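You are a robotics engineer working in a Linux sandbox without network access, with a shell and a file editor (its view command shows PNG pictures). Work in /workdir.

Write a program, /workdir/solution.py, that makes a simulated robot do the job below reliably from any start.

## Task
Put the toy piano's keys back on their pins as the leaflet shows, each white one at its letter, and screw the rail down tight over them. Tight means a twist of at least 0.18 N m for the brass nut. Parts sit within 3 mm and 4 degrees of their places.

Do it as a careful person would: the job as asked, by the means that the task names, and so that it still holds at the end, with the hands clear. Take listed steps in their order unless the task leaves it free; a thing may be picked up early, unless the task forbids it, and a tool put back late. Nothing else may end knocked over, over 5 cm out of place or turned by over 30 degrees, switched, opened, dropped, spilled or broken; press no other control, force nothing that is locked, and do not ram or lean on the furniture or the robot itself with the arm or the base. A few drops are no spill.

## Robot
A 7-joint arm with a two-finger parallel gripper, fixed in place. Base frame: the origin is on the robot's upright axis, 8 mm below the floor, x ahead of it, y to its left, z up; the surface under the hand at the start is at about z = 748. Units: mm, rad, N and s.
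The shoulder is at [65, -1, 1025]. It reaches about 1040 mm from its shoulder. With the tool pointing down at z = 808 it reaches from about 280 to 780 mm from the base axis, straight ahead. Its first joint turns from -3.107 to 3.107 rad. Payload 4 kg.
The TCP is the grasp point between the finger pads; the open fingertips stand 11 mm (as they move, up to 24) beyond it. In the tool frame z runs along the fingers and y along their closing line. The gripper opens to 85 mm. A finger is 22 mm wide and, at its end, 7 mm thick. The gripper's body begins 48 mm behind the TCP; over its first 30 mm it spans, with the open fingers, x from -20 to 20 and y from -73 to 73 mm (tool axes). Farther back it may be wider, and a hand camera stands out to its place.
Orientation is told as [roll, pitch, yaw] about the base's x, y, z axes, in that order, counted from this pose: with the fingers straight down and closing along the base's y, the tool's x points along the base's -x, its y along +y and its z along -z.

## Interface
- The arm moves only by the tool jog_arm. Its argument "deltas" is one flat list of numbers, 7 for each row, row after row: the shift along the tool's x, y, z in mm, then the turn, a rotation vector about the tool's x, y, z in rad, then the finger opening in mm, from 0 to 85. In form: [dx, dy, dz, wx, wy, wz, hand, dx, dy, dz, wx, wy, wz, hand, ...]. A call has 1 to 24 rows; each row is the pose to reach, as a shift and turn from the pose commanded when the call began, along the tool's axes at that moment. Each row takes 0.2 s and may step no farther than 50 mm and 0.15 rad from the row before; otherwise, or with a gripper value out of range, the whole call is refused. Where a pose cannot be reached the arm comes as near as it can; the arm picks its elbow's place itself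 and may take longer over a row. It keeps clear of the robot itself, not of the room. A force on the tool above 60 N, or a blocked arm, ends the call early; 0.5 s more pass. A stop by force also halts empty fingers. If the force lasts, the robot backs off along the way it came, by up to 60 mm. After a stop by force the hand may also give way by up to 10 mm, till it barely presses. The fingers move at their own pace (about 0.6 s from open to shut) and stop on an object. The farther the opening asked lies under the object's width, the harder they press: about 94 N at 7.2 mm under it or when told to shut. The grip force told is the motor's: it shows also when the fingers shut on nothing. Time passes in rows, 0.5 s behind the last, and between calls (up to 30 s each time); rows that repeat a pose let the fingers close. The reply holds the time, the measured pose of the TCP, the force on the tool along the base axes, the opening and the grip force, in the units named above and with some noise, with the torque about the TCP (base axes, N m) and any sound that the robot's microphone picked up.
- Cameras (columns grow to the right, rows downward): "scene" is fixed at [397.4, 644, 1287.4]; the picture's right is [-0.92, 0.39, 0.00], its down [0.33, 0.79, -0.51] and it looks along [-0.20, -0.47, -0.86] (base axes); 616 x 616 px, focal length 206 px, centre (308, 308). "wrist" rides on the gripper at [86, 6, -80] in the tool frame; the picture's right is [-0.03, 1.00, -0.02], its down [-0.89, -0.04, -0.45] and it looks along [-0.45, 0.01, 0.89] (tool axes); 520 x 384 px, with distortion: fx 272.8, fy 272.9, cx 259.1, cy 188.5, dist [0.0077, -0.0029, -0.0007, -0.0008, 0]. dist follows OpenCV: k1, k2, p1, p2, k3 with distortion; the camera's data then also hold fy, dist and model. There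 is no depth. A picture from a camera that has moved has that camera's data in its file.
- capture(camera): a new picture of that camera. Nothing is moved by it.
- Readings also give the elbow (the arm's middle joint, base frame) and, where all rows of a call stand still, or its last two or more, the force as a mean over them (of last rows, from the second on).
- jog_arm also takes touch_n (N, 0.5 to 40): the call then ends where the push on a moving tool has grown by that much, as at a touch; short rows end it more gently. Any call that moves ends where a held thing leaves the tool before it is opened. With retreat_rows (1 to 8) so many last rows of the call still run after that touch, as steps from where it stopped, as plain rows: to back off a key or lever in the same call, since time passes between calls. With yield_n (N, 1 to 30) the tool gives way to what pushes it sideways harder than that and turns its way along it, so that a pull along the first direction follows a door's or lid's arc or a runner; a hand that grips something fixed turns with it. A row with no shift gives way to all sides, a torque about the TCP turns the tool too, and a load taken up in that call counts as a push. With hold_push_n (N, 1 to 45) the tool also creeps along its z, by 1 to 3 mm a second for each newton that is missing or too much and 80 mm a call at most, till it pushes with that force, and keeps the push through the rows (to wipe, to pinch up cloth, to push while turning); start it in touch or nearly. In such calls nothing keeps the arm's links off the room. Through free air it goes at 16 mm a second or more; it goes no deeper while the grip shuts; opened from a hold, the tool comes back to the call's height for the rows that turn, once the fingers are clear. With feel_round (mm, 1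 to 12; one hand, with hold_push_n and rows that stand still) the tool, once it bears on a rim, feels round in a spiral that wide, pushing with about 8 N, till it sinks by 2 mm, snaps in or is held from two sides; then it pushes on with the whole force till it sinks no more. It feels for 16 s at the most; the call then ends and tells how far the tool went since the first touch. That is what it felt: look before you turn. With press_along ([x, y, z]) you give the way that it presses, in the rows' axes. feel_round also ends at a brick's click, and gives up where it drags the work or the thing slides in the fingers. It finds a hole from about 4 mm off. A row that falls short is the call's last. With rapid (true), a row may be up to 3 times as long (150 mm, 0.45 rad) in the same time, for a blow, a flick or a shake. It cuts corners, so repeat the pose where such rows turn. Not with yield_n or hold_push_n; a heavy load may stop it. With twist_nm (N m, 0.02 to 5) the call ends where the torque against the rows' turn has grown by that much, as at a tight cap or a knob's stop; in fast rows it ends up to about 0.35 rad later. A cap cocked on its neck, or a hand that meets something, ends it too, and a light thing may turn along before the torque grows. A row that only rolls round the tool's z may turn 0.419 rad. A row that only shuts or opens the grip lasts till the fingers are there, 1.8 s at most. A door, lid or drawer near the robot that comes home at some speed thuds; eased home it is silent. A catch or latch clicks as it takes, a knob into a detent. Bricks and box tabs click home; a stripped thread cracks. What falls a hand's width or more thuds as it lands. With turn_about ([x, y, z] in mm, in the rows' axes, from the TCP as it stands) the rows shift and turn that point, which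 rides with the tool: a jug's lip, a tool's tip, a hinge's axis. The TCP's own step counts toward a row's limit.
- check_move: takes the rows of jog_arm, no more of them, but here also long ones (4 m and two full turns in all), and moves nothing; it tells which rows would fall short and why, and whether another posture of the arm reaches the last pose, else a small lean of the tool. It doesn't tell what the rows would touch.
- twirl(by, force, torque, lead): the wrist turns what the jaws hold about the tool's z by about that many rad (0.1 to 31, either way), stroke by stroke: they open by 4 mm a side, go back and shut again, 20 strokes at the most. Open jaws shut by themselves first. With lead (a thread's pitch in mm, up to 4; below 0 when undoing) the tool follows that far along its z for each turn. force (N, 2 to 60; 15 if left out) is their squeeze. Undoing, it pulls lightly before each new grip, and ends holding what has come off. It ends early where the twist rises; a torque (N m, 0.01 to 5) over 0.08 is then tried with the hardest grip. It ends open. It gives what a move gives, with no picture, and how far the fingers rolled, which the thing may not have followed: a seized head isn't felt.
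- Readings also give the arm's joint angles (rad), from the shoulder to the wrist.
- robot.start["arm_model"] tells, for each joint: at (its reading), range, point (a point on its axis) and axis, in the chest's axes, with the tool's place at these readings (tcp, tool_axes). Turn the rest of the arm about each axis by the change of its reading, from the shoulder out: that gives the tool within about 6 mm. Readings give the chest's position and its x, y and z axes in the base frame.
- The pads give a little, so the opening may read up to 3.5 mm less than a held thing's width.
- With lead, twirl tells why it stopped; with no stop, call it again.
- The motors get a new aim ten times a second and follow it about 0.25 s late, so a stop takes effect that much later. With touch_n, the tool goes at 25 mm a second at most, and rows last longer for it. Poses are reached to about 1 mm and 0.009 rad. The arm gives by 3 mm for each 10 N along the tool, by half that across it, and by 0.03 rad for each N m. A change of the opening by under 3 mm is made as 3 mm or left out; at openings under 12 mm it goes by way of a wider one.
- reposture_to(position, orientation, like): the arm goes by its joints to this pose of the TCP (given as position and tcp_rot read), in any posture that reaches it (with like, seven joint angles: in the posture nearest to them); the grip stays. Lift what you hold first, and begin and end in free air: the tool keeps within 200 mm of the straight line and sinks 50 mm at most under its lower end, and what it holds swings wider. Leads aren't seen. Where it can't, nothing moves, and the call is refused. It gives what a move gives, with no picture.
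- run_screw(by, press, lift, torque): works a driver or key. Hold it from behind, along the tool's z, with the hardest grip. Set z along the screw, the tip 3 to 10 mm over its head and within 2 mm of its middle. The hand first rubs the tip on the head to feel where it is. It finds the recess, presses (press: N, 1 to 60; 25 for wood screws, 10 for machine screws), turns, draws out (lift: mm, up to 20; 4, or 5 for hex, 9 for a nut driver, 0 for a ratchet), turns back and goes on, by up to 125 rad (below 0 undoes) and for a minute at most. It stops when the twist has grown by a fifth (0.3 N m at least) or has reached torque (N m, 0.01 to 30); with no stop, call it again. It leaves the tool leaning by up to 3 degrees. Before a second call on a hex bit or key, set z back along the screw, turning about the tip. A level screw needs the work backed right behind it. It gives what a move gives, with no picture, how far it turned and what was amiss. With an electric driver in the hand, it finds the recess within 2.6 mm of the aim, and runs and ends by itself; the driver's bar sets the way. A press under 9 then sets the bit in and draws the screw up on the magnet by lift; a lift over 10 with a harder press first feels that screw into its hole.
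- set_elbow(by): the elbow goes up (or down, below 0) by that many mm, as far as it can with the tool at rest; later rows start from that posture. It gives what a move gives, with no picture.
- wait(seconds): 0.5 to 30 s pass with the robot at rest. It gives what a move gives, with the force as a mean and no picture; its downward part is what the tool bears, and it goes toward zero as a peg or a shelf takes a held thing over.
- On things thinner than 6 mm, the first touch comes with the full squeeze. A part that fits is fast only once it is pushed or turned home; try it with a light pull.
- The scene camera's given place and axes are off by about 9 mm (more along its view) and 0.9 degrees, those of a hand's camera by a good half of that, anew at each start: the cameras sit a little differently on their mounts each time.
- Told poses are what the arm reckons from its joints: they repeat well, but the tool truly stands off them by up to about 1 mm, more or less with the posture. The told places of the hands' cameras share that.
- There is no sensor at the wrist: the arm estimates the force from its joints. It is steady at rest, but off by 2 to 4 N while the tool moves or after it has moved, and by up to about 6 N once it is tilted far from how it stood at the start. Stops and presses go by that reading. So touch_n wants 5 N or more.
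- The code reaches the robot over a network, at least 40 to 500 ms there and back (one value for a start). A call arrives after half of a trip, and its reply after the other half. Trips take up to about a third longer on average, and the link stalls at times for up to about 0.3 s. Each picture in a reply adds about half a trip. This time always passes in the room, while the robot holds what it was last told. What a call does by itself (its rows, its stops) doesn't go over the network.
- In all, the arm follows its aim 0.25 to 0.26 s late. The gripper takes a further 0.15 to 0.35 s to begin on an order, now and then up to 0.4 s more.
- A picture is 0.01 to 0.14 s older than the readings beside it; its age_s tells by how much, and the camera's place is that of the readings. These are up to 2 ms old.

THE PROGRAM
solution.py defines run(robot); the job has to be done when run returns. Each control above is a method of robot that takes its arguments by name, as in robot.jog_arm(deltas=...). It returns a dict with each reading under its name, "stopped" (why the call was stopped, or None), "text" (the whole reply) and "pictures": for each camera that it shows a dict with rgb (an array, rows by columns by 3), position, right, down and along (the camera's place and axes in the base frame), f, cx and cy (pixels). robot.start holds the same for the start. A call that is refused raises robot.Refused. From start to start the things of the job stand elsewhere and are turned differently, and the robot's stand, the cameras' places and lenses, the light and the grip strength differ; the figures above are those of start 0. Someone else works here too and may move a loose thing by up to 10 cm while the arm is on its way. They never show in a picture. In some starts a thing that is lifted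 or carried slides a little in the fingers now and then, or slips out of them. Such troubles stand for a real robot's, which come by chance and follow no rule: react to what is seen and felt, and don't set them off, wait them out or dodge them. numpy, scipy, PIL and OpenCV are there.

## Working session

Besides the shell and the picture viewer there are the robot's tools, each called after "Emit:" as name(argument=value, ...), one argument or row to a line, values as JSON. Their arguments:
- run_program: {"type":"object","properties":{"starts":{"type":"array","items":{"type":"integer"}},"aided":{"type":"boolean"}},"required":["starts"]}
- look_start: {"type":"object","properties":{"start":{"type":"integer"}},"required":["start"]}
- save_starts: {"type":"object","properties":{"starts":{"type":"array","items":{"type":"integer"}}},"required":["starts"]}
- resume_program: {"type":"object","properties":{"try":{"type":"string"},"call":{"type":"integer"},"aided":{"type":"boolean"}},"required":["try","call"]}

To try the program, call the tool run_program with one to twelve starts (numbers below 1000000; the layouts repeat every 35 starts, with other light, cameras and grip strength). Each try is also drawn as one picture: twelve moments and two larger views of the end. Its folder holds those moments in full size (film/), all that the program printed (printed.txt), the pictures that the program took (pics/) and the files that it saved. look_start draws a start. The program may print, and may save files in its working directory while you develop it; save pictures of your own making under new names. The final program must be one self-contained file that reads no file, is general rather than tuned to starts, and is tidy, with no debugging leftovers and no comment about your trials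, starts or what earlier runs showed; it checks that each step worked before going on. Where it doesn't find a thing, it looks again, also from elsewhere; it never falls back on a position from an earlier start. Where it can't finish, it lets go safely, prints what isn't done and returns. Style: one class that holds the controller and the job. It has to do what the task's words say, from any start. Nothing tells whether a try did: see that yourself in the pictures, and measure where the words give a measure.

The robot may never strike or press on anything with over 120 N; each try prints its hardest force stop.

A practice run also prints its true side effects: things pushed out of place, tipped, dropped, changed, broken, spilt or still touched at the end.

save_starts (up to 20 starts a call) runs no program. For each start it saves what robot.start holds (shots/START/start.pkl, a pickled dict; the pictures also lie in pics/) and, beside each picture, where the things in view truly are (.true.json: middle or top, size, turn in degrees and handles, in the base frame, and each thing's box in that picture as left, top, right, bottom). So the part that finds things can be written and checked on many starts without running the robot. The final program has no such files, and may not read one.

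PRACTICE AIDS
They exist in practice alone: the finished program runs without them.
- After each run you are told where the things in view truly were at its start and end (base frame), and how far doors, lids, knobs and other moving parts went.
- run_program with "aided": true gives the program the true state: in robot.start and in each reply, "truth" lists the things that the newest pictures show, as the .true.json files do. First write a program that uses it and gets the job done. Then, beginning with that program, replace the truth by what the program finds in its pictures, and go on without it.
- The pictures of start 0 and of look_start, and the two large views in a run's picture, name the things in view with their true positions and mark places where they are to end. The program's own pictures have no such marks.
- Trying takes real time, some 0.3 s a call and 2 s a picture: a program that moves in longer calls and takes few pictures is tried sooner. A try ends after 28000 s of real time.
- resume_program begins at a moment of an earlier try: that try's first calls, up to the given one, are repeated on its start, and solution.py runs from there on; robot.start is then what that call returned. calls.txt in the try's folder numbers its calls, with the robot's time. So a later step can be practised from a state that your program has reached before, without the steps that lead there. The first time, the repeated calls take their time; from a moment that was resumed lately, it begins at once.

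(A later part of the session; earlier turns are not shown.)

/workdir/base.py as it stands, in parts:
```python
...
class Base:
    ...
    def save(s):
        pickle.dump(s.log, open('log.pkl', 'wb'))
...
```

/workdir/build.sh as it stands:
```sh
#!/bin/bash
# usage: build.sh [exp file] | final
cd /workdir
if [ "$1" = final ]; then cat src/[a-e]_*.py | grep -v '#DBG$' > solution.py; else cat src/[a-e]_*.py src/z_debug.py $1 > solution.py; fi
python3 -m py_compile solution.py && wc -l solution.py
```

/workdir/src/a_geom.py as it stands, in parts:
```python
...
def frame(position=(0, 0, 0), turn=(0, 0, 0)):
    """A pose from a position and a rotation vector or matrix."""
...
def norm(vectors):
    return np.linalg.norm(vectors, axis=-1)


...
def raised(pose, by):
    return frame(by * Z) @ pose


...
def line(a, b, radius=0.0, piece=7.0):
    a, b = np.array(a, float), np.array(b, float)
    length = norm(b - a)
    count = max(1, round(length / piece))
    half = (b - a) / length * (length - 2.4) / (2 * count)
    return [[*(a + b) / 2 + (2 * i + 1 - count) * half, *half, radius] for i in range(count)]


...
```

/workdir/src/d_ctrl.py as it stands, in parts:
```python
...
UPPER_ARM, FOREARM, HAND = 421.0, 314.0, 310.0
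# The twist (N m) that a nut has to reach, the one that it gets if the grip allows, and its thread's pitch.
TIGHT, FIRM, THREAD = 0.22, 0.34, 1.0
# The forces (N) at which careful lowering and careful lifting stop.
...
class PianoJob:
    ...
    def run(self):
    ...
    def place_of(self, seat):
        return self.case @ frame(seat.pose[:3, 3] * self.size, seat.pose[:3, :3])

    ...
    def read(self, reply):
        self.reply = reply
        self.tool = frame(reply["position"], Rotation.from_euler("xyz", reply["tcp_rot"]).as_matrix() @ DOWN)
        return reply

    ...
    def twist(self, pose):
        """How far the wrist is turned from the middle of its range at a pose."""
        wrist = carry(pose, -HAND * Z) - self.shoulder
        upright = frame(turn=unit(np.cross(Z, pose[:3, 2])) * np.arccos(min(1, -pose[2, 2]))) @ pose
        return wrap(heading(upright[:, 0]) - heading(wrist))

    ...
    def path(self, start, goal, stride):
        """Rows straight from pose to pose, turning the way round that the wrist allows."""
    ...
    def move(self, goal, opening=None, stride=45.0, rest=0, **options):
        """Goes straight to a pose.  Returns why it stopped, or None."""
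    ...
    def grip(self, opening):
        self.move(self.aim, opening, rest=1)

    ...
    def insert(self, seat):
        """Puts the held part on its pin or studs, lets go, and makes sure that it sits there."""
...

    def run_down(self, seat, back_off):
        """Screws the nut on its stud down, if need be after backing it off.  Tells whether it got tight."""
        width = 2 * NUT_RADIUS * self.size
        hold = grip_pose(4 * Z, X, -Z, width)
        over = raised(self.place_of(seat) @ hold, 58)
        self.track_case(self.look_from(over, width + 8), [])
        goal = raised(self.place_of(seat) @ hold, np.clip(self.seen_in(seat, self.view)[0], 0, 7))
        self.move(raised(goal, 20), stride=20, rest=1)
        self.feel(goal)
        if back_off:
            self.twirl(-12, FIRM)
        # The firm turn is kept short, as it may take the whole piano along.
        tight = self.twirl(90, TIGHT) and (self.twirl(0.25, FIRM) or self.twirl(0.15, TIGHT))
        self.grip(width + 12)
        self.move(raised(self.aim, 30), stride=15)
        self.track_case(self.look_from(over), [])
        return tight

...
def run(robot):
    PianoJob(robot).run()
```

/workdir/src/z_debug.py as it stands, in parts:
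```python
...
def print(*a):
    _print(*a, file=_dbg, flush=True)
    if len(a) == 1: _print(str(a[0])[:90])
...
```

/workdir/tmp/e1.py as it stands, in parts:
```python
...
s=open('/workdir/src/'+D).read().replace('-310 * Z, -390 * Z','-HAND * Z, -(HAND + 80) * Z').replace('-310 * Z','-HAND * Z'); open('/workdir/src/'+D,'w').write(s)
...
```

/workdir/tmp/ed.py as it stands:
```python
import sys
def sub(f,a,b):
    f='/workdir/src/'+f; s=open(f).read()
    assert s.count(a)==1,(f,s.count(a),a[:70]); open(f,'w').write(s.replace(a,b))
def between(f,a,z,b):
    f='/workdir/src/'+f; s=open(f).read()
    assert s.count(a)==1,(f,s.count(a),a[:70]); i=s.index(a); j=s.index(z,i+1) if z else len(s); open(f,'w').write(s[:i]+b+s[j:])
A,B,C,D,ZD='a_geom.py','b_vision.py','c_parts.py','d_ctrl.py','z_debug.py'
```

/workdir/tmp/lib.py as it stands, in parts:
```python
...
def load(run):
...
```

```bash
cd /workdir && for s in 105 133 141 152 157 164; do echo == $s; grep -n "case \|down\|sank\|nut" runs/033_start$s/dbg.txt | tail -14 | cut -c1-120; done
```

```text
== 105
130:   case [-0.  -0.2 -0.1 -0.   0.  -0.1] 0.75
131:   down 0.6 0.5 [-0.5, -0.2, 4.3]
133:nut pick 0.95 [392.8 -65.8 -27.7] flat cost 0.1 free 5.8 [ 0.  0. 28.] t 460.0
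136:   case [-0.  -0.1 -0.2  0.   0.   0.2] 0.75
138:   case [ 0.2  0.2 -0.2  0.   0.   0. ] 0.71
139:   down 6.6 6.5 [0.3, -0.6, 0.9]
141:   case [-0.   0.1 -0.3  0.   0.  -0.2] 0.77
155:   case [-1.2 -0.5 -0.  -0.   0.  -0.5] 0.38
157:nut pick 0.92 [305.1 104.1 -18.7] flat cost 0.6 free 5.8 [ 0.  0. 28.] t 886.5
160:   case [ 0.3 -0.7 -0.1  0.   0.   0.1] 0.81
162:   case [-0.2  0.  -0.   0.   0.   0. ] 0.78
163:   down 6.5 6.5 [-0.6, 1.3, -1.2]
165:   case [ 0.2  0.6 -0.  -0.   0.   0.1] 0.84
179:   case [-1.1  0.   0.   0.   0.   0.2] 0.39
== 133
134:   case [ 0.3 -0.   0.1 -0.  -0.   0. ] 0.79
135:   down 0.7 0.5 [0.2, 0.0, -0.7]
138:nut pick 0.81 [316. -83. -19.] flat cost 0.0 free 6.0 [ 0. -0. 28.] t 730.3
141:   case [ 0.2 -0.1 -0.  -0.  -0.  -0. ] 0.79
143:   case [ 0.2  0.2 -0.  -0.  -0.  -0. ] 0.77
144:   down 6.6 6.5 [-1.4, 0.3, -0.1]
146:   case [-0.2  0.3 -0.  -0.  -0.  -0. ] 0.78
160:   case [ 0.1  0.1  0.  -0.  -0.  -0. ] 0.77
162:nut pick 0.84 [ 314.  -171.5  -19. ] flat cost 0.1 free 6.0 [ 0.  0. 28.] t 1241.3
165:   case [-0.9 -0.2  0.  -0.   0.  -0.1] 0.74
167:   case [-0.  -0.1  0.  -0.   0.  -0.2] 0.77
168:   down 6.6 6.5 [0.8, -0.5, 1.4]
170:   case [ 0.1  0.5  0.  -0.   0.   0.2] 0.77
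184:   case [ 0.   0.3  0.  -0.   0.  -0. ] 0.73
== 141
121:   case [ 0.  -0.4  0.1 -0.  -0.  -0.1] 0.76
122:   down 0.5 0.5 [-0.2, -0.6, 0.1]
124:nut pick 0.97 [399.1 -57.5 -27.8] flat cost 0.0 free 5.9 [ 0. -0. 28.] t 603.8
127:   case [-0.3  0.  -0.1 -0.  -0.   0.2] 0.76
129:   case [-0.1  0.5 -0.1 -0.  -0.   0.1] 0.76
130:   down 6.7 6.5 [-0.9, -2.4, -0.6]
132:   case [-0.2 -0.2 -0.1 -0.  -0.  -0.3] 0.76
146:   case [-0.5 -0.1 -0.   0.  -0.   0.6] 0.39
148:nut pick 0.97 [359.6 156.1 -27.8] flat cost 0.5 free 5.3 [-0. -0. 28.] t 1047.9
151:   case [ 0.3  0.4 -0.2  0.  -0.   0.1] 0.8
153:   case [ 0.1  0.3 -0.1  0.  -0.  -0.1] 0.78
154:   down 5.7 6.5 [-0.5, -0.2, 0.9]
156:   case [-0.2 -0.1 -0.  -0.  -0.   0.1] 0.78
169:   case [-1.5  0.3 -0.   0.   0.   0.3] 0.41
== 152
112:   case [-0.2  0.4  0.  -0.   0.   0. ] 0.79
113:   down 0.7 0.5 [1.2, -0.6, 0.8]
115:nut pick 0.95 [ 397.2 -136.1  -27.4] flat cost 0.0 free 5.8 [ 0.  0. 28.] t 430.4
118:   case [-0.4 -0.6 -0.1  0.   0.  -0. ] 0.82
120:   case [-0.1 -0.2 -0.   0.  -0.   0. ] 0.81
121:   down 6.3 6.5 [-0.7, 0.3, -0.1]
123:   case [ 0.3 -0.   0.   0.  -0.   0. ] 0.8
137:   case [-1.2 -1.1 -0.   0.   0.  -0.8] 0.49
139:nut pick 0.93 [ 290.3 -109.7  -18.5] flat cost 0.0 free 5.8 [ 0.  0. 28.] t 845.4
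142:   case [ 0.7  0.1 -0.1  0.  -0.  -0. ] 0.79
144:   case [ 0.5  0.  -0.1  0.  -0.  -0. ] 0.78
145:   down 6.1 6.5 [-2.1, 0.0, 0.2]
147:   case [-0.2  0.1 -0.   0.   0.  -0.1] 0.78
161:   case [ 0.8  0.3  0.  -0.   0.  -0.9] 0.4
== 157
118:   case [-0.   0.3  0.  -0.   0.  -0. ] 0.69
119:   down 0.5 0.5 [-0.7, -1.6, -0.7]
122:nut pick 0.96 [372.8  24.  -27.6] flat cost 0.3 free 5.2 [-0.  0. 28.] t 478.3
125:   case [-0.2 -1.2 -0.  -0.   0.   0.1] 0.79
127:   case [ 0.1 -0.1 -0.   0.   0.  -0. ] 0.81
128:   down 6.3 6.5 [-2.7, -1.2, 0.0]
130:   case [-0.1  0.2 -0.  -0.   0.  -0.1] 0.68
143:   case [-0.8 -0.6 -0.  -0.  -0.   0.2] 0.37
145:nut pick 0.9 [ 152.9 -196.3  -18.6] flat cost 0.0 free 5.8 [ 0.  0. 28.] t 846.2
148:   case [ 0.1 -0.1 -0.1 -0.  -0.   0. ] 0.69
150:   case [ 0.2  0.1 -0.1 -0.  -0.   0. ] 0.72
151:   down 6.0 6.5 [-1.4, -1.2, 0.1]
153:   case [-0.2  0.2 -0.1 -0.  -0.   0. ] 0.73
166:   case [-0.8  0.2 -0.   0.  -0.  -0.1] 0.34
== 164
148:   case [-0. -0.  0. -0.  0. -0.] 0.81
149:   down 2.1 0.5 [-0.5, -0.6, 3.7]
152:nut pick 0.93 [403.9 -58.3 -27.1] flat cost 0.2 free 5.5 [-0. -0. 28.] t 756.8
155:   case [ 0.2 -0.9 -0.1 -0.   0.   0.2] 0.77
157:   case [-0.2  0.1 -0.  -0.  -0.  -0.1] 0.77
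158:   down 6.2 6.5 [-0.8, -1.8, 1.1]
160:   case [ 0.   0.3 -0.   0.  -0.   0. ] 0.77
173:   case [-0.2 -1.3  0.  -0.  -0.  -1.4] 0.8
175:nut pick 0.96 [ 330.6 -130.9  -18.3] flat cost 0.0 free 5.8 [ 0.  0. 28.] t 1238.1
178:   case [-0.5  0.7 -0.1  0.  -0.   0. ] 0.75
180:   case [-0.4  0.  -0.   0.   0.  -0. ] 0.76
181:   down 5.5 6.5 [-1.5, -1.6, 0.0]
183:   case [ 0.3  0.2 -0.1  0.  -0.   0.1] 0.76
196:   case [ 0.  -1.6 -0.1  0.  -0.  -1.8] 0.73
```

```bash
cd /workdir && cmp solution.py tmp/final_v2.py && echo "solution = final_v2"; grep -n "FIRM\|NIP" src/d_ctrl.py; ls runs | tail -3
```

```text
solution = final_v2
21:TIGHT, FIRM, THREAD = 0.22, 0.34, 1.0
839:            self.twirl(-12, FIRM)
841:        tight = self.twirl(90, TIGHT) and (self.twirl(0.25, FIRM) or self.twirl(0.15, TIGHT))
033_start152
033_start157
033_start164
```

```bash
cd /workdir && cp src/d_ctrl.py tmp/d_ctrl_v2.py && python3 - <<'E'
import sys; sys.path.insert(0,'tmp')
from ed import *
sub(D,'''# The twist (N m) that a nut has to reach, the one that it gets if the grip allows, and its thread's pitch.
TIGHT, FIRM, THREAD = 0.22, 0.34, 1.0''','''# The twist (N m) that a nut has to reach, the turn that it gets on top of that, and its thread's pitch.
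TIGHT, NIP, THREAD = 0.22, 0.17, 1.0''')
sub(D,'''    def run_down(self, seat, back_off):''','''    def nip(self, by):
        """Turns what is between the fingers by a small angle, with the hardest grip."""
        opening = self.opening
        self.grip(0.0)
        self.move(self.aim @ frame(turn=by * Z))
        self.grip(opening)

    def run_down(self, seat, back_off):''')
sub(D,'''            self.twirl(-12, FIRM)
        # The firm turn is kept short, as it may take the whole piano along.
        tight = self.twirl(90, TIGHT) and (self.twirl(0.25, FIRM) or self.twirl(0.15, TIGHT))
''','''            self.nip(-2 * NIP)
            self.twirl(-12, 1.5 * TIGHT)
        tight = self.twirl(90, TIGHT) and any(self.twirl(NIP, TIGHT) for _ in range(2))
        # The twist is read only roughly, hence the nip.  It is short, as it may take the whole piano along.
        if tight:
            self.nip(NIP)
''')
E
cat > src/exp15.py <<'E'
import json
def experiment(job):
    R = job.robot._r
    data, y0, cur = [], [], []
    def yaws():
        at = job.place_of(cur[-1])[:3, 3]
        T = R.capture(camera='wrist')['truth']
        if not [t for t in T if t['name'] == 'brass nut' and norm(np.array(t['centre']) - at) < 60] or not [t for t in T if t['name'] == 'stop rail']:
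            T = T + R.capture(camera='scene')['truth']
        nut = min((t for t in T if t['name'] == 'brass nut'), key=lambda t: norm(np.array(t['centre']) - at))
        rail = [t for t in T if t['name'] == 'stop rail'][0]
        return np.array([nut['yaw'] - rail['yaw'], rail['yaw']])
    def rel():
        y = yaws()
        if not y0: y0.append(y)
        return ((y - y0[0] + 180) % 360 - 180).tolist()
    twirl, nip, run_down, feels_home = job.twirl, job.nip, job.run_down, job.feels_home
    def roll(a):
        job.move(job.aim @ frame(turn=a * Z))
    def curve():
        rec, opening, home = data[-1], job.opening, job.aim
        nip(-0.6); twirl(-0.6, 1.0); roll(-0.3); roll(0.1)
        rec['calm'] = [job.reply['wrist_torque'][2]]
        job.grip(0.0)
        for n in range(25):
            roll(0.07); y = rel()
            rec['curve'].append([*y, job.reply['joint angles'][6], job.reply['opening'], *job.reply['force'], job.reply['wrist_torque'][2]])
            if y[0] < -8 or abs(y[1] - rec['curve'][0][1]) > 3: break
        job.grip(opening); rec['after'] = rel()
        job.move(frame(job.aim[:3, 3], home[:3, :3]))
    def tw(by, t):
        ok = twirl(max(by, -1.5), t)
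        data[-1]['cycles'][-1].append(['tw', by, ok, job.reply['stopped'], *rel()])
        return ok
    def ni(by):
        nip(by)
        data[-1]['cycles'][-1].append(['nip', by, 0, 0, *rel()])
        if by > 0 and len(data[-1]['home']) == 2: curve()
    def rd(seat, back_off):
        if not cur or cur[-1] is not seat:
            cur.append(seat); y0.clear(); data.append(dict(name=seat.name, cycles=[], curve=[], home=[]))
        data[-1]['cycles'].append([])
        return run_down(seat, back_off)
    def fh(seat):
        ok = feels_home(seat)
        if seat.kind != 'nut': return ok
        data[-1]['home'].append(bool(ok)); json.dump(data, open('twist.json', 'w'))
        return len(data[-1]['home']) > 2 or len(data[-1]['cycles']) > 3
    job.twirl, job.nip, job.run_down, job.feels_home = tw, ni, rd, fh
    job.run()
E
./build.sh src/exp15.py
cat > tmp/tw_plot2.py <<'E'
import sys, glob, json, numpy as np
from PIL import Image, ImageDraw
fs = sorted(f for r in sys.argv[1:] for f in glob.glob(f'runs/{r}_start*/twist.json'))
recs = [(f, r) for f in fs for r in json.load(open(f))]
W, H = 500, 280
im = Image.new('RGB', (W * 3, H * ((len(recs) + 2) // 3)), 'white'); d = ImageDraw.Draw(im)
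for i, (f, r) in enumerate(recs):
    ox, oy = W * (i % 3), H * (i // 3)
    P = lambda a, t: (ox + 20 + (60 - min(a, 62)) * 4.6, oy + 205 - t * 160)
    for t in np.arange(-0.4, 1.21, 0.2): d.line([P(60, t), P(-40, t)], fill=(120,) * 3 if abs(t) < .01 else (225,) * 3); d.text((ox, P(0, t)[1] - 5), '%.1f' % t, fill='gray')
    for a in range(-40, 61, 10): d.line([P(a, -.4), P(a, 1.2)], fill=(225,) * 3); d.text(P(a, -.36), str(a), fill='gray')
    d.text((ox + 30, oy + 14), f[5:17] + ' ' + r['name'], fill='black')
    if r['curve']:
        c = np.array(r['curve']); calm = np.median(c[:6, 7])
        d.line([P(row[0], row[7] - calm) for row in c], fill='red', width=2)
    for k, cy in enumerate(r['cycles']):
        fw = [s for s in cy if s[1] > 0]
        d.line([P(fw[0][4], 1.0 - k * .06), P(fw[-1][4], 1.0 - k * .06)], fill='magenta' if fw[-1][0] == 'nip' else 'gray', width=4)
    print(f[9:17], r['name'][:4], ' || '.join(' '.join('%s%s%d(%d)' % ('<' * (s[1] < 0), 'N' if s[0] == 'nip' else 'T' if s[2] else '?' if s[3] else '~', s[4], s[5]) for s in cy) for cy in r['cycles']), r['home'])
im.save('tmp/tw2.png')
E
```

```text
1773 solution.py
```

Emit:
run_program(
  starts=[131,133,141,148,152,157],
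  aided=true,
)

```text
start 131: the program ran to its end; ended at 1348 s after 616 calls; force stops 0; side effects: none; picture: runs/034_start131/film.png
truly, at the start (base frame, mm): white piano key middle [270.0, 580.0, 763.0], turned -39.0 degrees; black piano key middle [123.0, 461.0, 769.0], turned -74.0 degrees; white piano key middle [176.0, 662.0, 763.0], turned 134.0 degrees; black piano key middle [107.0, 521.0, 769.0], turned 121.0 degrees; white piano key middle [115.0, 704.0, 763.0], turned -17.0 degrees; white piano key middle [556.0, 256.0, 763.0], turned 127.0 degrees; black piano key middle [61.0, 571.0, 769.0], turned -156.0 degrees; white piano key middle [536.0, 316.0, 763.0], turned -29.0 degrees; black piano key middle [362.0, 221.0, 769.0], turned -41.0 degrees; white piano key middle [731.0, 265.0, 754.0], turned -50.0 degrees; black piano key middle [421.0, 206.0, 769.0], turned 138.0 degrees; white piano key middle [477.0, 368.0, 763.0], turned -42.0 degrees; white piano key middle [211.0, 624.0, 763.0], turned 131.0 degrees; stop rail middle [230.0, 337.0, 763.0], turned -35.0 degrees; brass nut middle [502.0, 112.0, 762.0], turned -46.0 degrees; brass nut middle [427.0, 80.0, 762.0], turned 126.0 degrees
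truly, at the end (base frame, mm): white piano key middle [273.0, 483.0, 781.0], turned -45.0 degrees; black piano key middle [296.0, 492.0, 787.0], turned -46.0 degrees; white piano key middle [290.0, 466.0, 781.0], turned -45.0 degrees; black piano key middle [382.0, 405.0, 787.0], turned -45.0 degrees; white piano key middle [306.0, 450.0, 781.0], turned -45.0 degrees; white piano key middle [323.0, 433.0, 781.0], turned -45.0 degrees; black piano key middle [315.0, 472.0, 787.0], turned -45.0 degrees; white piano key middle [339.0, 416.0, 781.0], turned -45.0 degrees; black piano key middle [345.0, 443.0, 787.0], turned -46.0 degrees; white piano key middle [355.0, 400.0, 781.0], turned -45.0 degrees; black piano key middle [363.0, 424.0, 787.0], turned -46.0 degrees; white piano key middle [372.0, 383.0, 781.0], turned -45.0 degrees; white piano key middle [389.0, 367.0, 781.0], turned -45.0 degrees; stop rail middle [374.0, 468.0, 800.0], turned -45.0 degrees; brass nut middle [449.0, 393.0, 816.0], turned 179.0 degrees; brass nut middle [299.0, 543.0, 816.0], turned 2.0 degrees
real 2726 cpu 32 pics 107

start 133: the program ran to its end; ended at 1504 s after 676 calls; force stops 0; side effects: none; picture: runs/034_start133/film.png
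truly, at the start (base frame, mm): white piano key middle [652.0, 261.0, 753.0], turned -50.0 degrees; black piano key middle [302.0, 438.0, 759.0], turned 102.0 degrees; white piano key middle [624.0, 309.0, 753.0], turned -47.0 degrees; black piano key middle [261.0, 483.0, 759.0], turned -92.0 degrees; white piano key middle [763.0, 126.0, 750.0], turned -7.0 degrees; white piano key middle [687.0, 202.0, 753.0], turned 114.0 degrees; black piano key middle [243.0, 545.0, 759.0], turned -128.0 degrees; white piano key middle [339.0, 677.0, 753.0], turned 115.0 degrees; black piano key middle [508.0, 185.0, 759.0], turned -22.0 degrees; white piano key middle [444.0, 550.0, 753.0], turned -58.0 degrees; black piano key middle [566.0, 140.0, 759.0], turned -22.0 degrees; white piano key middle [401.0, 596.0, 753.0], turned -38.0 degrees; white piano key middle [356.0, 609.0, 753.0], turned 145.0 degrees; stop rail middle [358.0, 282.0, 753.0], turned 123.0 degrees; brass nut middle [653.0, 115.0, 752.0], turned -126.0 degrees; brass nut middle [585.0, 59.0, 752.0], turned -22.0 degrees
truly, at the end (base frame, mm): white piano key middle [432.0, 448.0, 771.0], turned -50.0 degrees; black piano key middle [533.0, 364.0, 777.0], turned -49.0 degrees; white piano key middle [446.0, 431.0, 771.0], turned -50.0 degrees; black piano key middle [455.0, 456.0, 777.0], turned -50.0 degrees; white piano key middle [462.0, 413.0, 771.0], turned -49.0 degrees; white piano key middle [477.0, 396.0, 771.0], turned -50.0 degrees; black piano key middle [472.0, 435.0, 777.0], turned -49.0 degrees; white piano key middle [491.0, 379.0, 771.0], turned -50.0 degrees; black piano key middle [499.0, 404.0, 777.0], turned -50.0 degrees; white piano key middle [506.0, 360.0, 771.0],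 turned -50.0 degrees; black piano key middle [516.0, 384.0, 777.0], turned -51.0 degrees; white piano key middle [521.0, 343.0, 771.0], turned -50.0 degrees; white piano key middle [537.0, 326.0, 771.0], turned -49.0 degrees; stop rail middle [530.0, 426.0, 790.0], turned 130.0 degrees; brass nut middle [598.0, 346.0, 806.0], turned 142.0 degrees; brass nut middle [462.0, 506.0, 806.0], turned -98.0 degrees
key C: it slipped out of the fingers
key F: it slipped out of the fingers
real 2993 cpu 33 pics 120

start 141: the program ran to its end; ended at 1436 s after 623 calls; force stops 0; side effects: none; picture: runs/034_start141/film.png
truly, at the start (base frame, mm): white piano key middle [670.0, 242.0, 762.0], turned 122.0 degrees; black piano key middle [190.0, 407.0, 767.0], turned 10.0 degrees; white piano key middle [558.0, 272.0, 762.0], turned -51.0 degrees; black piano key middle [117.0, 421.0, 767.0], turned 133.0 degrees; white piano key middle [599.0, 230.0, 762.0], turned 127.0 degrees; white piano key middle [186.0, 569.0, 762.0], turned 157.0 degrees; black piano key middle [60.0, 470.0, 767.0], turned -166.0 degrees; white piano key middle [234.0, 562.0, 762.0], turned 161.0 degrees; black piano key middle [420.0, 187.0, 767.0], turned -54.0 degrees; white piano key middle [527.0, 303.0, 762.0], turned -49.0 degrees; black piano key middle [465.0, 139.0, 767.0], turned 93.0 degrees; white piano key middle [131.0, 622.0, 762.0], turned 158.0 degrees; white piano key middle [266.0, 512.0, 762.0], turned -40.0 degrees; stop rail middle [260.0, 247.0, 762.0], turned 146.0 degrees; brass nut middle [735.0, 234.0, 751.0], turned 58.0 degrees; brass nut middle [666.0, 104.0, 751.0], turned -106.0 degrees
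truly, at the end (base frame, mm): white piano key middle [316.0, 462.0, 779.0], turned -71.0 degrees; black piano key middle [350.0, 435.0, 785.0], turned -71.0 degrees; white piano key middle [324.0, 440.0, 779.0], turned -71.0 degrees; black piano key middle [340.0, 461.0, 785.0], turned -70.0 degrees; white piano key middle [331.0, 419.0, 779.0], turned -71.0 degrees; white piano key middle [339.0, 398.0, 779.0], turned -71.0 degrees; black piano key middle [379.0, 346.0, 785.0], turned -71.0 degrees; white piano key middle [346.0, 376.0, 779.0], turned -72.0 degrees; black piano key middle [363.0, 397.0, 785.0], turned -72.0 degrees; white piano key middle [354.0, 354.0, 779.0], turned -72.0 degrees; black piano key middle [371.0, 372.0, 785.0], turned -72.0 degrees; white piano key middle [361.0, 332.0, 779.0], turned -71.0 degrees; white piano key middle [368.0, 310.0, 779.0], turned -71.0 degrees; stop rail middle [400.0, 406.0, 798.0], turned 108.0 degrees; brass nut middle [366.0, 505.0, 814.0], turned 32.0 degrees; brass nut middle [433.0, 306.0, 814.0], turned 178.0 degrees
real 3050 cpu 39 pics 109

start 148: the program ran to its end; ended at 1540 s after 659 calls; force stops 0; side effects: none; picture: runs/034_start148/film.png
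truly, at the start (base frame, mm): white piano key middle [474.0, 478.0, 766.0], turned 123.0 degrees; black piano key middle [116.0, 537.0, 771.0], turned -31.0 degrees; white piano key middle [522.0, 432.0, 766.0], turned 135.0 degrees; black piano key middle [78.0, 575.0, 771.0], turned 137.0 degrees; white piano key middle [554.0, 404.0, 766.0], turned 141.0 degrees; white piano key middle [205.0, 706.0, 766.0], turned -54.0 degrees; black piano key middle [9.0, 626.0, 771.0], turned 103.0 degrees; white piano key middle [124.0, 732.0, 766.0], turned 157.0 degrees; black piano key middle [362.0, 337.0, 771.0], turned 161.0 degrees; white piano key middle [592.0, 356.0, 766.0], turned -53.0 degrees; black piano key middle [436.0, 304.0, 771.0], turned 154.0 degrees; white piano key middle [88.0, 785.0, 766.0], turned 159.0 degrees; white piano key middle [218.0, 663.0, 766.0], turned 132.0 degrees; stop rail middle [231.0, 386.0, 766.0], turned 137.0 degrees; brass nut middle [389.0, 234.0, 764.0], turned -125.0 degrees; brass nut middle [638.0, 306.0, 755.0], turned -22.0 degrees
truly, at the end (base frame, mm): white piano key middle [247.0, 573.0, 783.0], turned -39.0 degrees; black piano key middle [267.0, 584.0, 788.0], turned -40.0 degrees; white piano key middle [264.0, 558.0, 783.0], turned -39.0 degrees; black piano key middle [339.0, 525.0, 788.0], turned -40.0 degrees; white piano key middle [281.0, 544.0, 783.0], turned -39.0 degrees; white piano key middle [299.0, 530.0, 783.0], turned -39.0 degrees; black piano key middle [359.0, 510.0, 788.0], turned -38.0 degrees; white piano key middle [316.0, 516.0, 783.0], turned -39.0 degrees; black piano key middle [288.0, 566.0, 788.0], turned -39.0 degrees; white piano key middle [334.0, 502.0, 783.0], turned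 -39.0 degrees; black piano key middle [319.0, 542.0, 788.0], turned -40.0 degrees; white piano key middle [352.0, 488.0, 783.0], turned -39.0 degrees; white piano key middle [370.0, 473.0, 783.0], turned -39.0 degrees; stop rail middle [345.0, 570.0, 801.0], turned 141.0 degrees; brass nut middle [425.0, 504.0, 817.0], turned -35.0 degrees; brass nut middle [265.0, 634.0, 817.0], turned -169.0 degrees
key D: the fingers didn't close on it
treble nut: it slipped out of the fingers
real 2973 cpu 29 pics 115

start 152: the program ran to its end; ended at 1210 s after 574 calls; force stops 0; side effects: none; picture: runs/034_start152/film.png
truly, at the start (base frame, mm): white piano key middle [543.0, 268.0, 755.0], turned -43.0 degrees; black piano key middle [159.0, 369.0, 761.0], turned -74.0 degrees; white piano key middle [158.0, 593.0, 755.0], turned -42.0 degrees; black piano key middle [135.0, 400.0, 761.0], turned -55.0 degrees; white piano key middle [271.0, 477.0, 755.0], turned 144.0 degrees; white piano key middle [247.0, 545.0, 755.0], turned 125.0 degrees; black piano key middle [78.0, 453.0, 761.0], turned -87.0 degrees; white piano key middle [606.0, 196.0, 755.0], turned 147.0 degrees; black piano key middle [415.0, 157.0, 761.0], turned 144.0 degrees; white piano key middle [681.0, 92.0, 746.0], turned -27.0 degrees; black piano key middle [468.0, 97.0, 761.0], turned 113.0 degrees; white piano key middle [186.0, 568.0, 755.0], turned 143.0 degrees; white piano key middle [574.0, 237.0, 755.0], turned -46.0 degrees; stop rail middle [261.0, 241.0, 755.0], turned 138.0 degrees; brass nut middle [600.0, 6.0, 745.0], turned 128.0 degrees; brass nut middle [517.0, 84.0, 754.0], turned 117.0 degrees
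truly, at the end (base frame, mm): white piano key middle [306.0, 399.0, 773.0], turned -42.0 degrees; black piano key middle [397.0, 348.0, 778.0], turned -42.0 degrees; white piano key middle [323.0, 385.0, 773.0], turned -42.0 degrees; black piano key middle [416.0, 331.0, 778.0], turned -41.0 degrees; white piano key middle [340.0, 369.0, 773.0], turned -42.0 degrees; white piano key middle [357.0, 354.0, 773.0], turned -42.0 degrees; black piano key middle [327.0, 410.0, 778.0], turned -43.0 degrees; white piano key middle [374.0, 339.0, 773.0], turned -42.0 degrees; black piano key middle [348.0, 392.0, 778.0], turned -41.0 degrees; white piano key middle [391.0, 324.0, 773.0], turned -42.0 degrees; black piano key middle [377.0, 365.0, 778.0], turned -42.0 degrees; white piano key middle [408.0, 309.0, 773.0], turned -42.0 degrees; white piano key middle [425.0, 294.0, 773.0], turned -42.0 degrees; stop rail middle [404.0, 391.0, 791.0], turned 138.0 degrees; brass nut middle [328.0, 460.0, 807.0], turned 99.0 degrees; brass nut middle [482.0, 323.0, 807.0], turned 67.0 degrees
key F: the fingers didn't get round it
real 2530 cpu 31 pics 110

start 157: the program ran to its end; ended at 1189 s after 608 calls; force stops 0; side effects: none; picture: runs/034_start157/film.png
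truly, at the start (base frame, mm): white piano key middle [556.0, 193.0, 748.0], turned -81.0 degrees; black piano key middle [408.0, 154.0, 753.0], turned 100.0 degrees; white piano key middle [547.0, 261.0, 748.0], turned 97.0 degrees; black piano key middle [381.0, 188.0, 753.0], turned 121.0 degrees; white piano key middle [506.0, 346.0, 746.0], turned 38.0 degrees; white piano key middle [555.0, 133.0, 748.0], turned 90.0 degrees; black piano key middle [420.0, 273.0, 753.0], turned 60.0 degrees; white piano key middle [588.0, -238.0, 748.0], turned -92.0 degrees; black piano key middle [450.0, -180.0, 753.0], turned 96.0 degrees; white piano key middle [606.0, -279.0, 748.0], turned 82.0 degrees; black piano key middle [434.0, -250.0, 753.0], turned -60.0 degrees; white piano key middle [607.0, -177.0, 748.0], turned -90.0 degrees; white piano key middle [608.0, -346.0, 748.0], turned 87.0 degrees; stop rail middle [394.0, -35.0, 748.0], turned 90.0 degrees; brass nut middle [355.0, -172.0, 747.0], turned 22.0 degrees; brass nut middle [610.0, -393.0, 738.0], turned 176.0 degrees
truly, at the end (base frame, mm): white piano key middle [519.0, 56.0, 765.0], turned -88.0 degrees; black piano key middle [545.0, -46.0, 771.0], turned -88.0 degrees; white piano key middle [520.0, 33.0, 765.0], turned -87.0 degrees; black piano key middle [544.0, -20.0, 771.0], turned -88.0 degrees; white piano key middle [521.0, 10.0, 765.0], turned -88.0 degrees; white piano key middle [522.0, -12.0, 765.0], turned -87.0 degrees; black piano key middle [542.0, 20.0, 771.0], turned -88.0 degrees; white piano key middle [522.0, -35.0, 765.0], turned -88.0 degrees; black piano key middle [546.0, -71.0, 771.0], turned -88.0 degrees; white piano key middle [523.0, -58.0, 765.0], turned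 -88.0 degrees; black piano key middle [541.0, 47.0, 771.0], turned -88.0 degrees; white piano key middle [525.0, -81.0, 765.0], turned -88.0 degrees; white piano key middle [526.0, -104.0, 765.0], turned -88.0 degrees; stop rail middle [582.0, -20.0, 784.0], turned 92.0 degrees; brass nut middle [577.0, 82.0, 800.0], turned 35.0 degrees; brass nut middle [586.0, -125.0, 800.0], turned -133.0 degrees
real 2567 cpu 30 pics 110
```

```bash
cd /workdir && cp tmp/final_v2.py solution.py; python3 tmp/tw_plot2.py 034
```

```text
start131 bass T0(0) T-7(0) N-15(0) || <N4(0) <~91(0) T2(0) T-7(0) N-16(0) || <N4(0) <~90(0) T10(0) ~2(0) T1(0) N-8(0) [True, True, True]
start131 treb T0(0) T-8(0) N-15(0) || <N4(0) <~90(0) T15(0) T13(0) N4(0) || <N19(0) <~105(0) T-3(0) T-9(0) N-18(0) [True, True, True]
start133 bass T0(0) T-1(0) N-1(0) || <N11(0) <~98(0) T9(0) T7(0) N1(0) || <N11(0) <~97(0) T8(0) T5(0) N0(0) [True, True, True]
start133 treb T0(0) ~0(0) ~0(0) || T-2(0) T-5(0) N-6(0) || <N13(0) <~100(0) T-4(0) T-6(0) N-6(0) || <N13(0) <~100(0) T1(0) ~-1(0) ~-1(0) || T-3(0) T-5(0) N-6(0) [True, True, True]
start141 bass T0(0) ~-10(-8) T-11(-12) N-12(-19) || <N-4(-19) <~82(-19) T4(-19) T-3(-19) N-11(-19) || <N-3(-19) <~83(-19) T7(-19) T6(-19) N-3(-19) [True, True, True]
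start141 treb T0(0) T-2(-1) N-4(-9) || <N15(-9) <~101(-9) T6(-9) T-1(-9) N-2(-9) || <N18(-9) <~105(-9) T8(-9) T4(-9) N-3(-10) [True, True, True]
start148 bass T0(0) T-1(0) N-8(0) || <N12(0) <~98(0) T4(0) T2(0) N-6(0) || <N14(0) <~100(0) T-1(0) T-7(0) N-15(0) [True, True, True]
start148 treb T0(0) T-5(0) N-8(0) || <N-8(0) <T-5(0) T-9(0) T-9(0) N-12(0) || <N-12(0) <~76(0) T2(0) T-2(0) N-7(0) [True, True, True]
start152 bass T0(0) ~-10(0) ~-18(-1) || T-32(-2) T-35(-2) N-42(-2) || <N-23(-2) <T-20(-2) T-21(-1) T-27(-1) N-28(-1) || <N-9(-1) <~77(0) T2(0) ~-6(0) T-7(0) N-15(0) [True, True, True]
start152 treb T0(0) T-3(0) N-13(0) || <N7(0) <~93(0) T0(0) T0(-1) N-10(-1) || <N10(-1) <~96(-1) T-10(-1) T-11(-1) N-19(-1) [True, True, True]
start157 bass T0(0) T-1(0) N-9(0) || <N11(0) <~98(0) T-15(0) T-19(0) N-27(-1) || <N-24(-1) <T-19(-1) T-22(-1) T-24(-1) N-28(-2) [True, True, True]
start157 treb T0(0) T-4(0) N-13(0) || <N0(0) <~86(0) T2(0) T-2(0) N-10(0) || <N1(0) <~87(0) T-9(0) T-10(0) N-18(0) [True, True, True]
```

View /workdir/tmp/tw2.png

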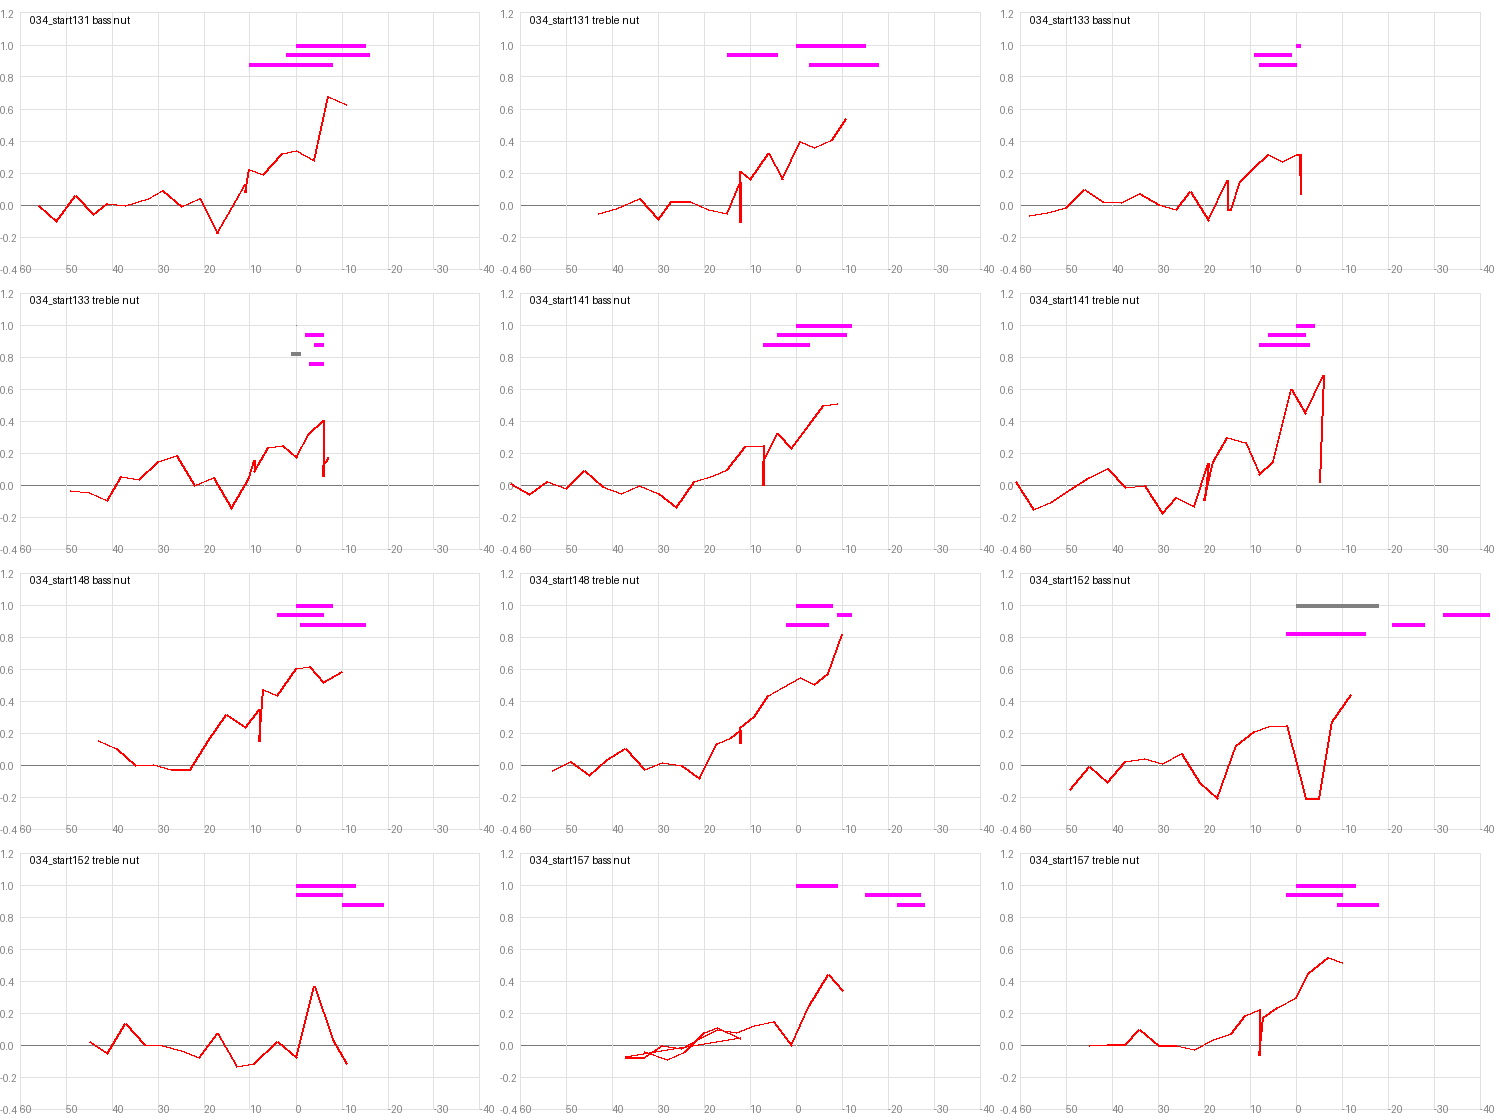

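```bash
cd /workdir && python3 - <<'E'
import sys; sys.path.insert(0,'tmp')
from ed import *
sub(D,'TIGHT, NIP, THREAD = 0.22, 0.17, 1.0','TIGHT, NIP, THREAD = 0.22, 0.22, 1.0')
between(D,'    def nip(self, by):','    def run_down','''    def nip(self, by):
        """Turns a nut a little with the hardest grip, holding the piano down by it.  Returns the twist reached."""
        opening = self.opening
        self.grip(0.0)
        self.move(raised(self.aim, -3))
        self.move(self.aim @ frame(turn=by * Z))
        twist = self.reply["wrist_torque"][2]
        print('   nip', by, twist, self.reply['force'], self.reply['stopped'], self.reply['position'][2])  #DBG
        self.grip(opening)
        twist -= self.reply["wrist_torque"][2]
        print('   nip open', round(twist, 2), self.reply['force'], self.reply['stopped'], self.reply['position'][2])  #DBG
        self.move(raised(self.aim, 3))
        return twist

''')
sub(D,'''            self.nip(-2 * NIP)
            self.twirl(-12, 1.5 * TIGHT)
        tight = self.twirl(90, TIGHT) and any(self.twirl(NIP, TIGHT) for _ in range(2))
        # The twist is read only roughly, hence the nip.  It is short, as it may take the whole piano along.
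        if tight:
            self.nip(NIP)
''','''            self.nip(-3 * NIP)
            self.twirl(-12, 1.5 * TIGHT)
        # The twist is read only roughly, so the nut gets a nip more and has to show it a second time.
        tight = self.twirl(90, TIGHT) and (self.nip(NIP) > TIGHT or self.twirl(0.5, TIGHT))
''')
s=open('src/exp15.py').read()
s=s.replace('''        nip(by)
        data[-1]['cycles'][-1].append(['nip', by, 0, 0, *rel()])
        if by > 0 and len(data[-1]['home']) == 2: curve()
''','''        t = nip(by)
        data[-1]['cycles'][-1].append(['nip', by, t, 0, *rel()])
        if by > 0 and len(data[-1]['home']) == 3: curve(); return 1.0
        return t
''').replace("len(data[-1]['home']) > 2 or len(data[-1]['cycles']) > 3","len(data[-1]['home']) > 3 or len(data[-1]['cycles']) > 4")
open('src/exp15.py','w').write(s)
s=open('tmp/tw_plot2.py').read()
s=s.replace("'N' if s[0] == 'nip'","'N[%.2f]' % s[2] if s[0] == 'nip'")
open('tmp/tw_plot2.py','w').write(s)
E
./build.sh src/exp15.py
```

```text
1779 solution.py
```

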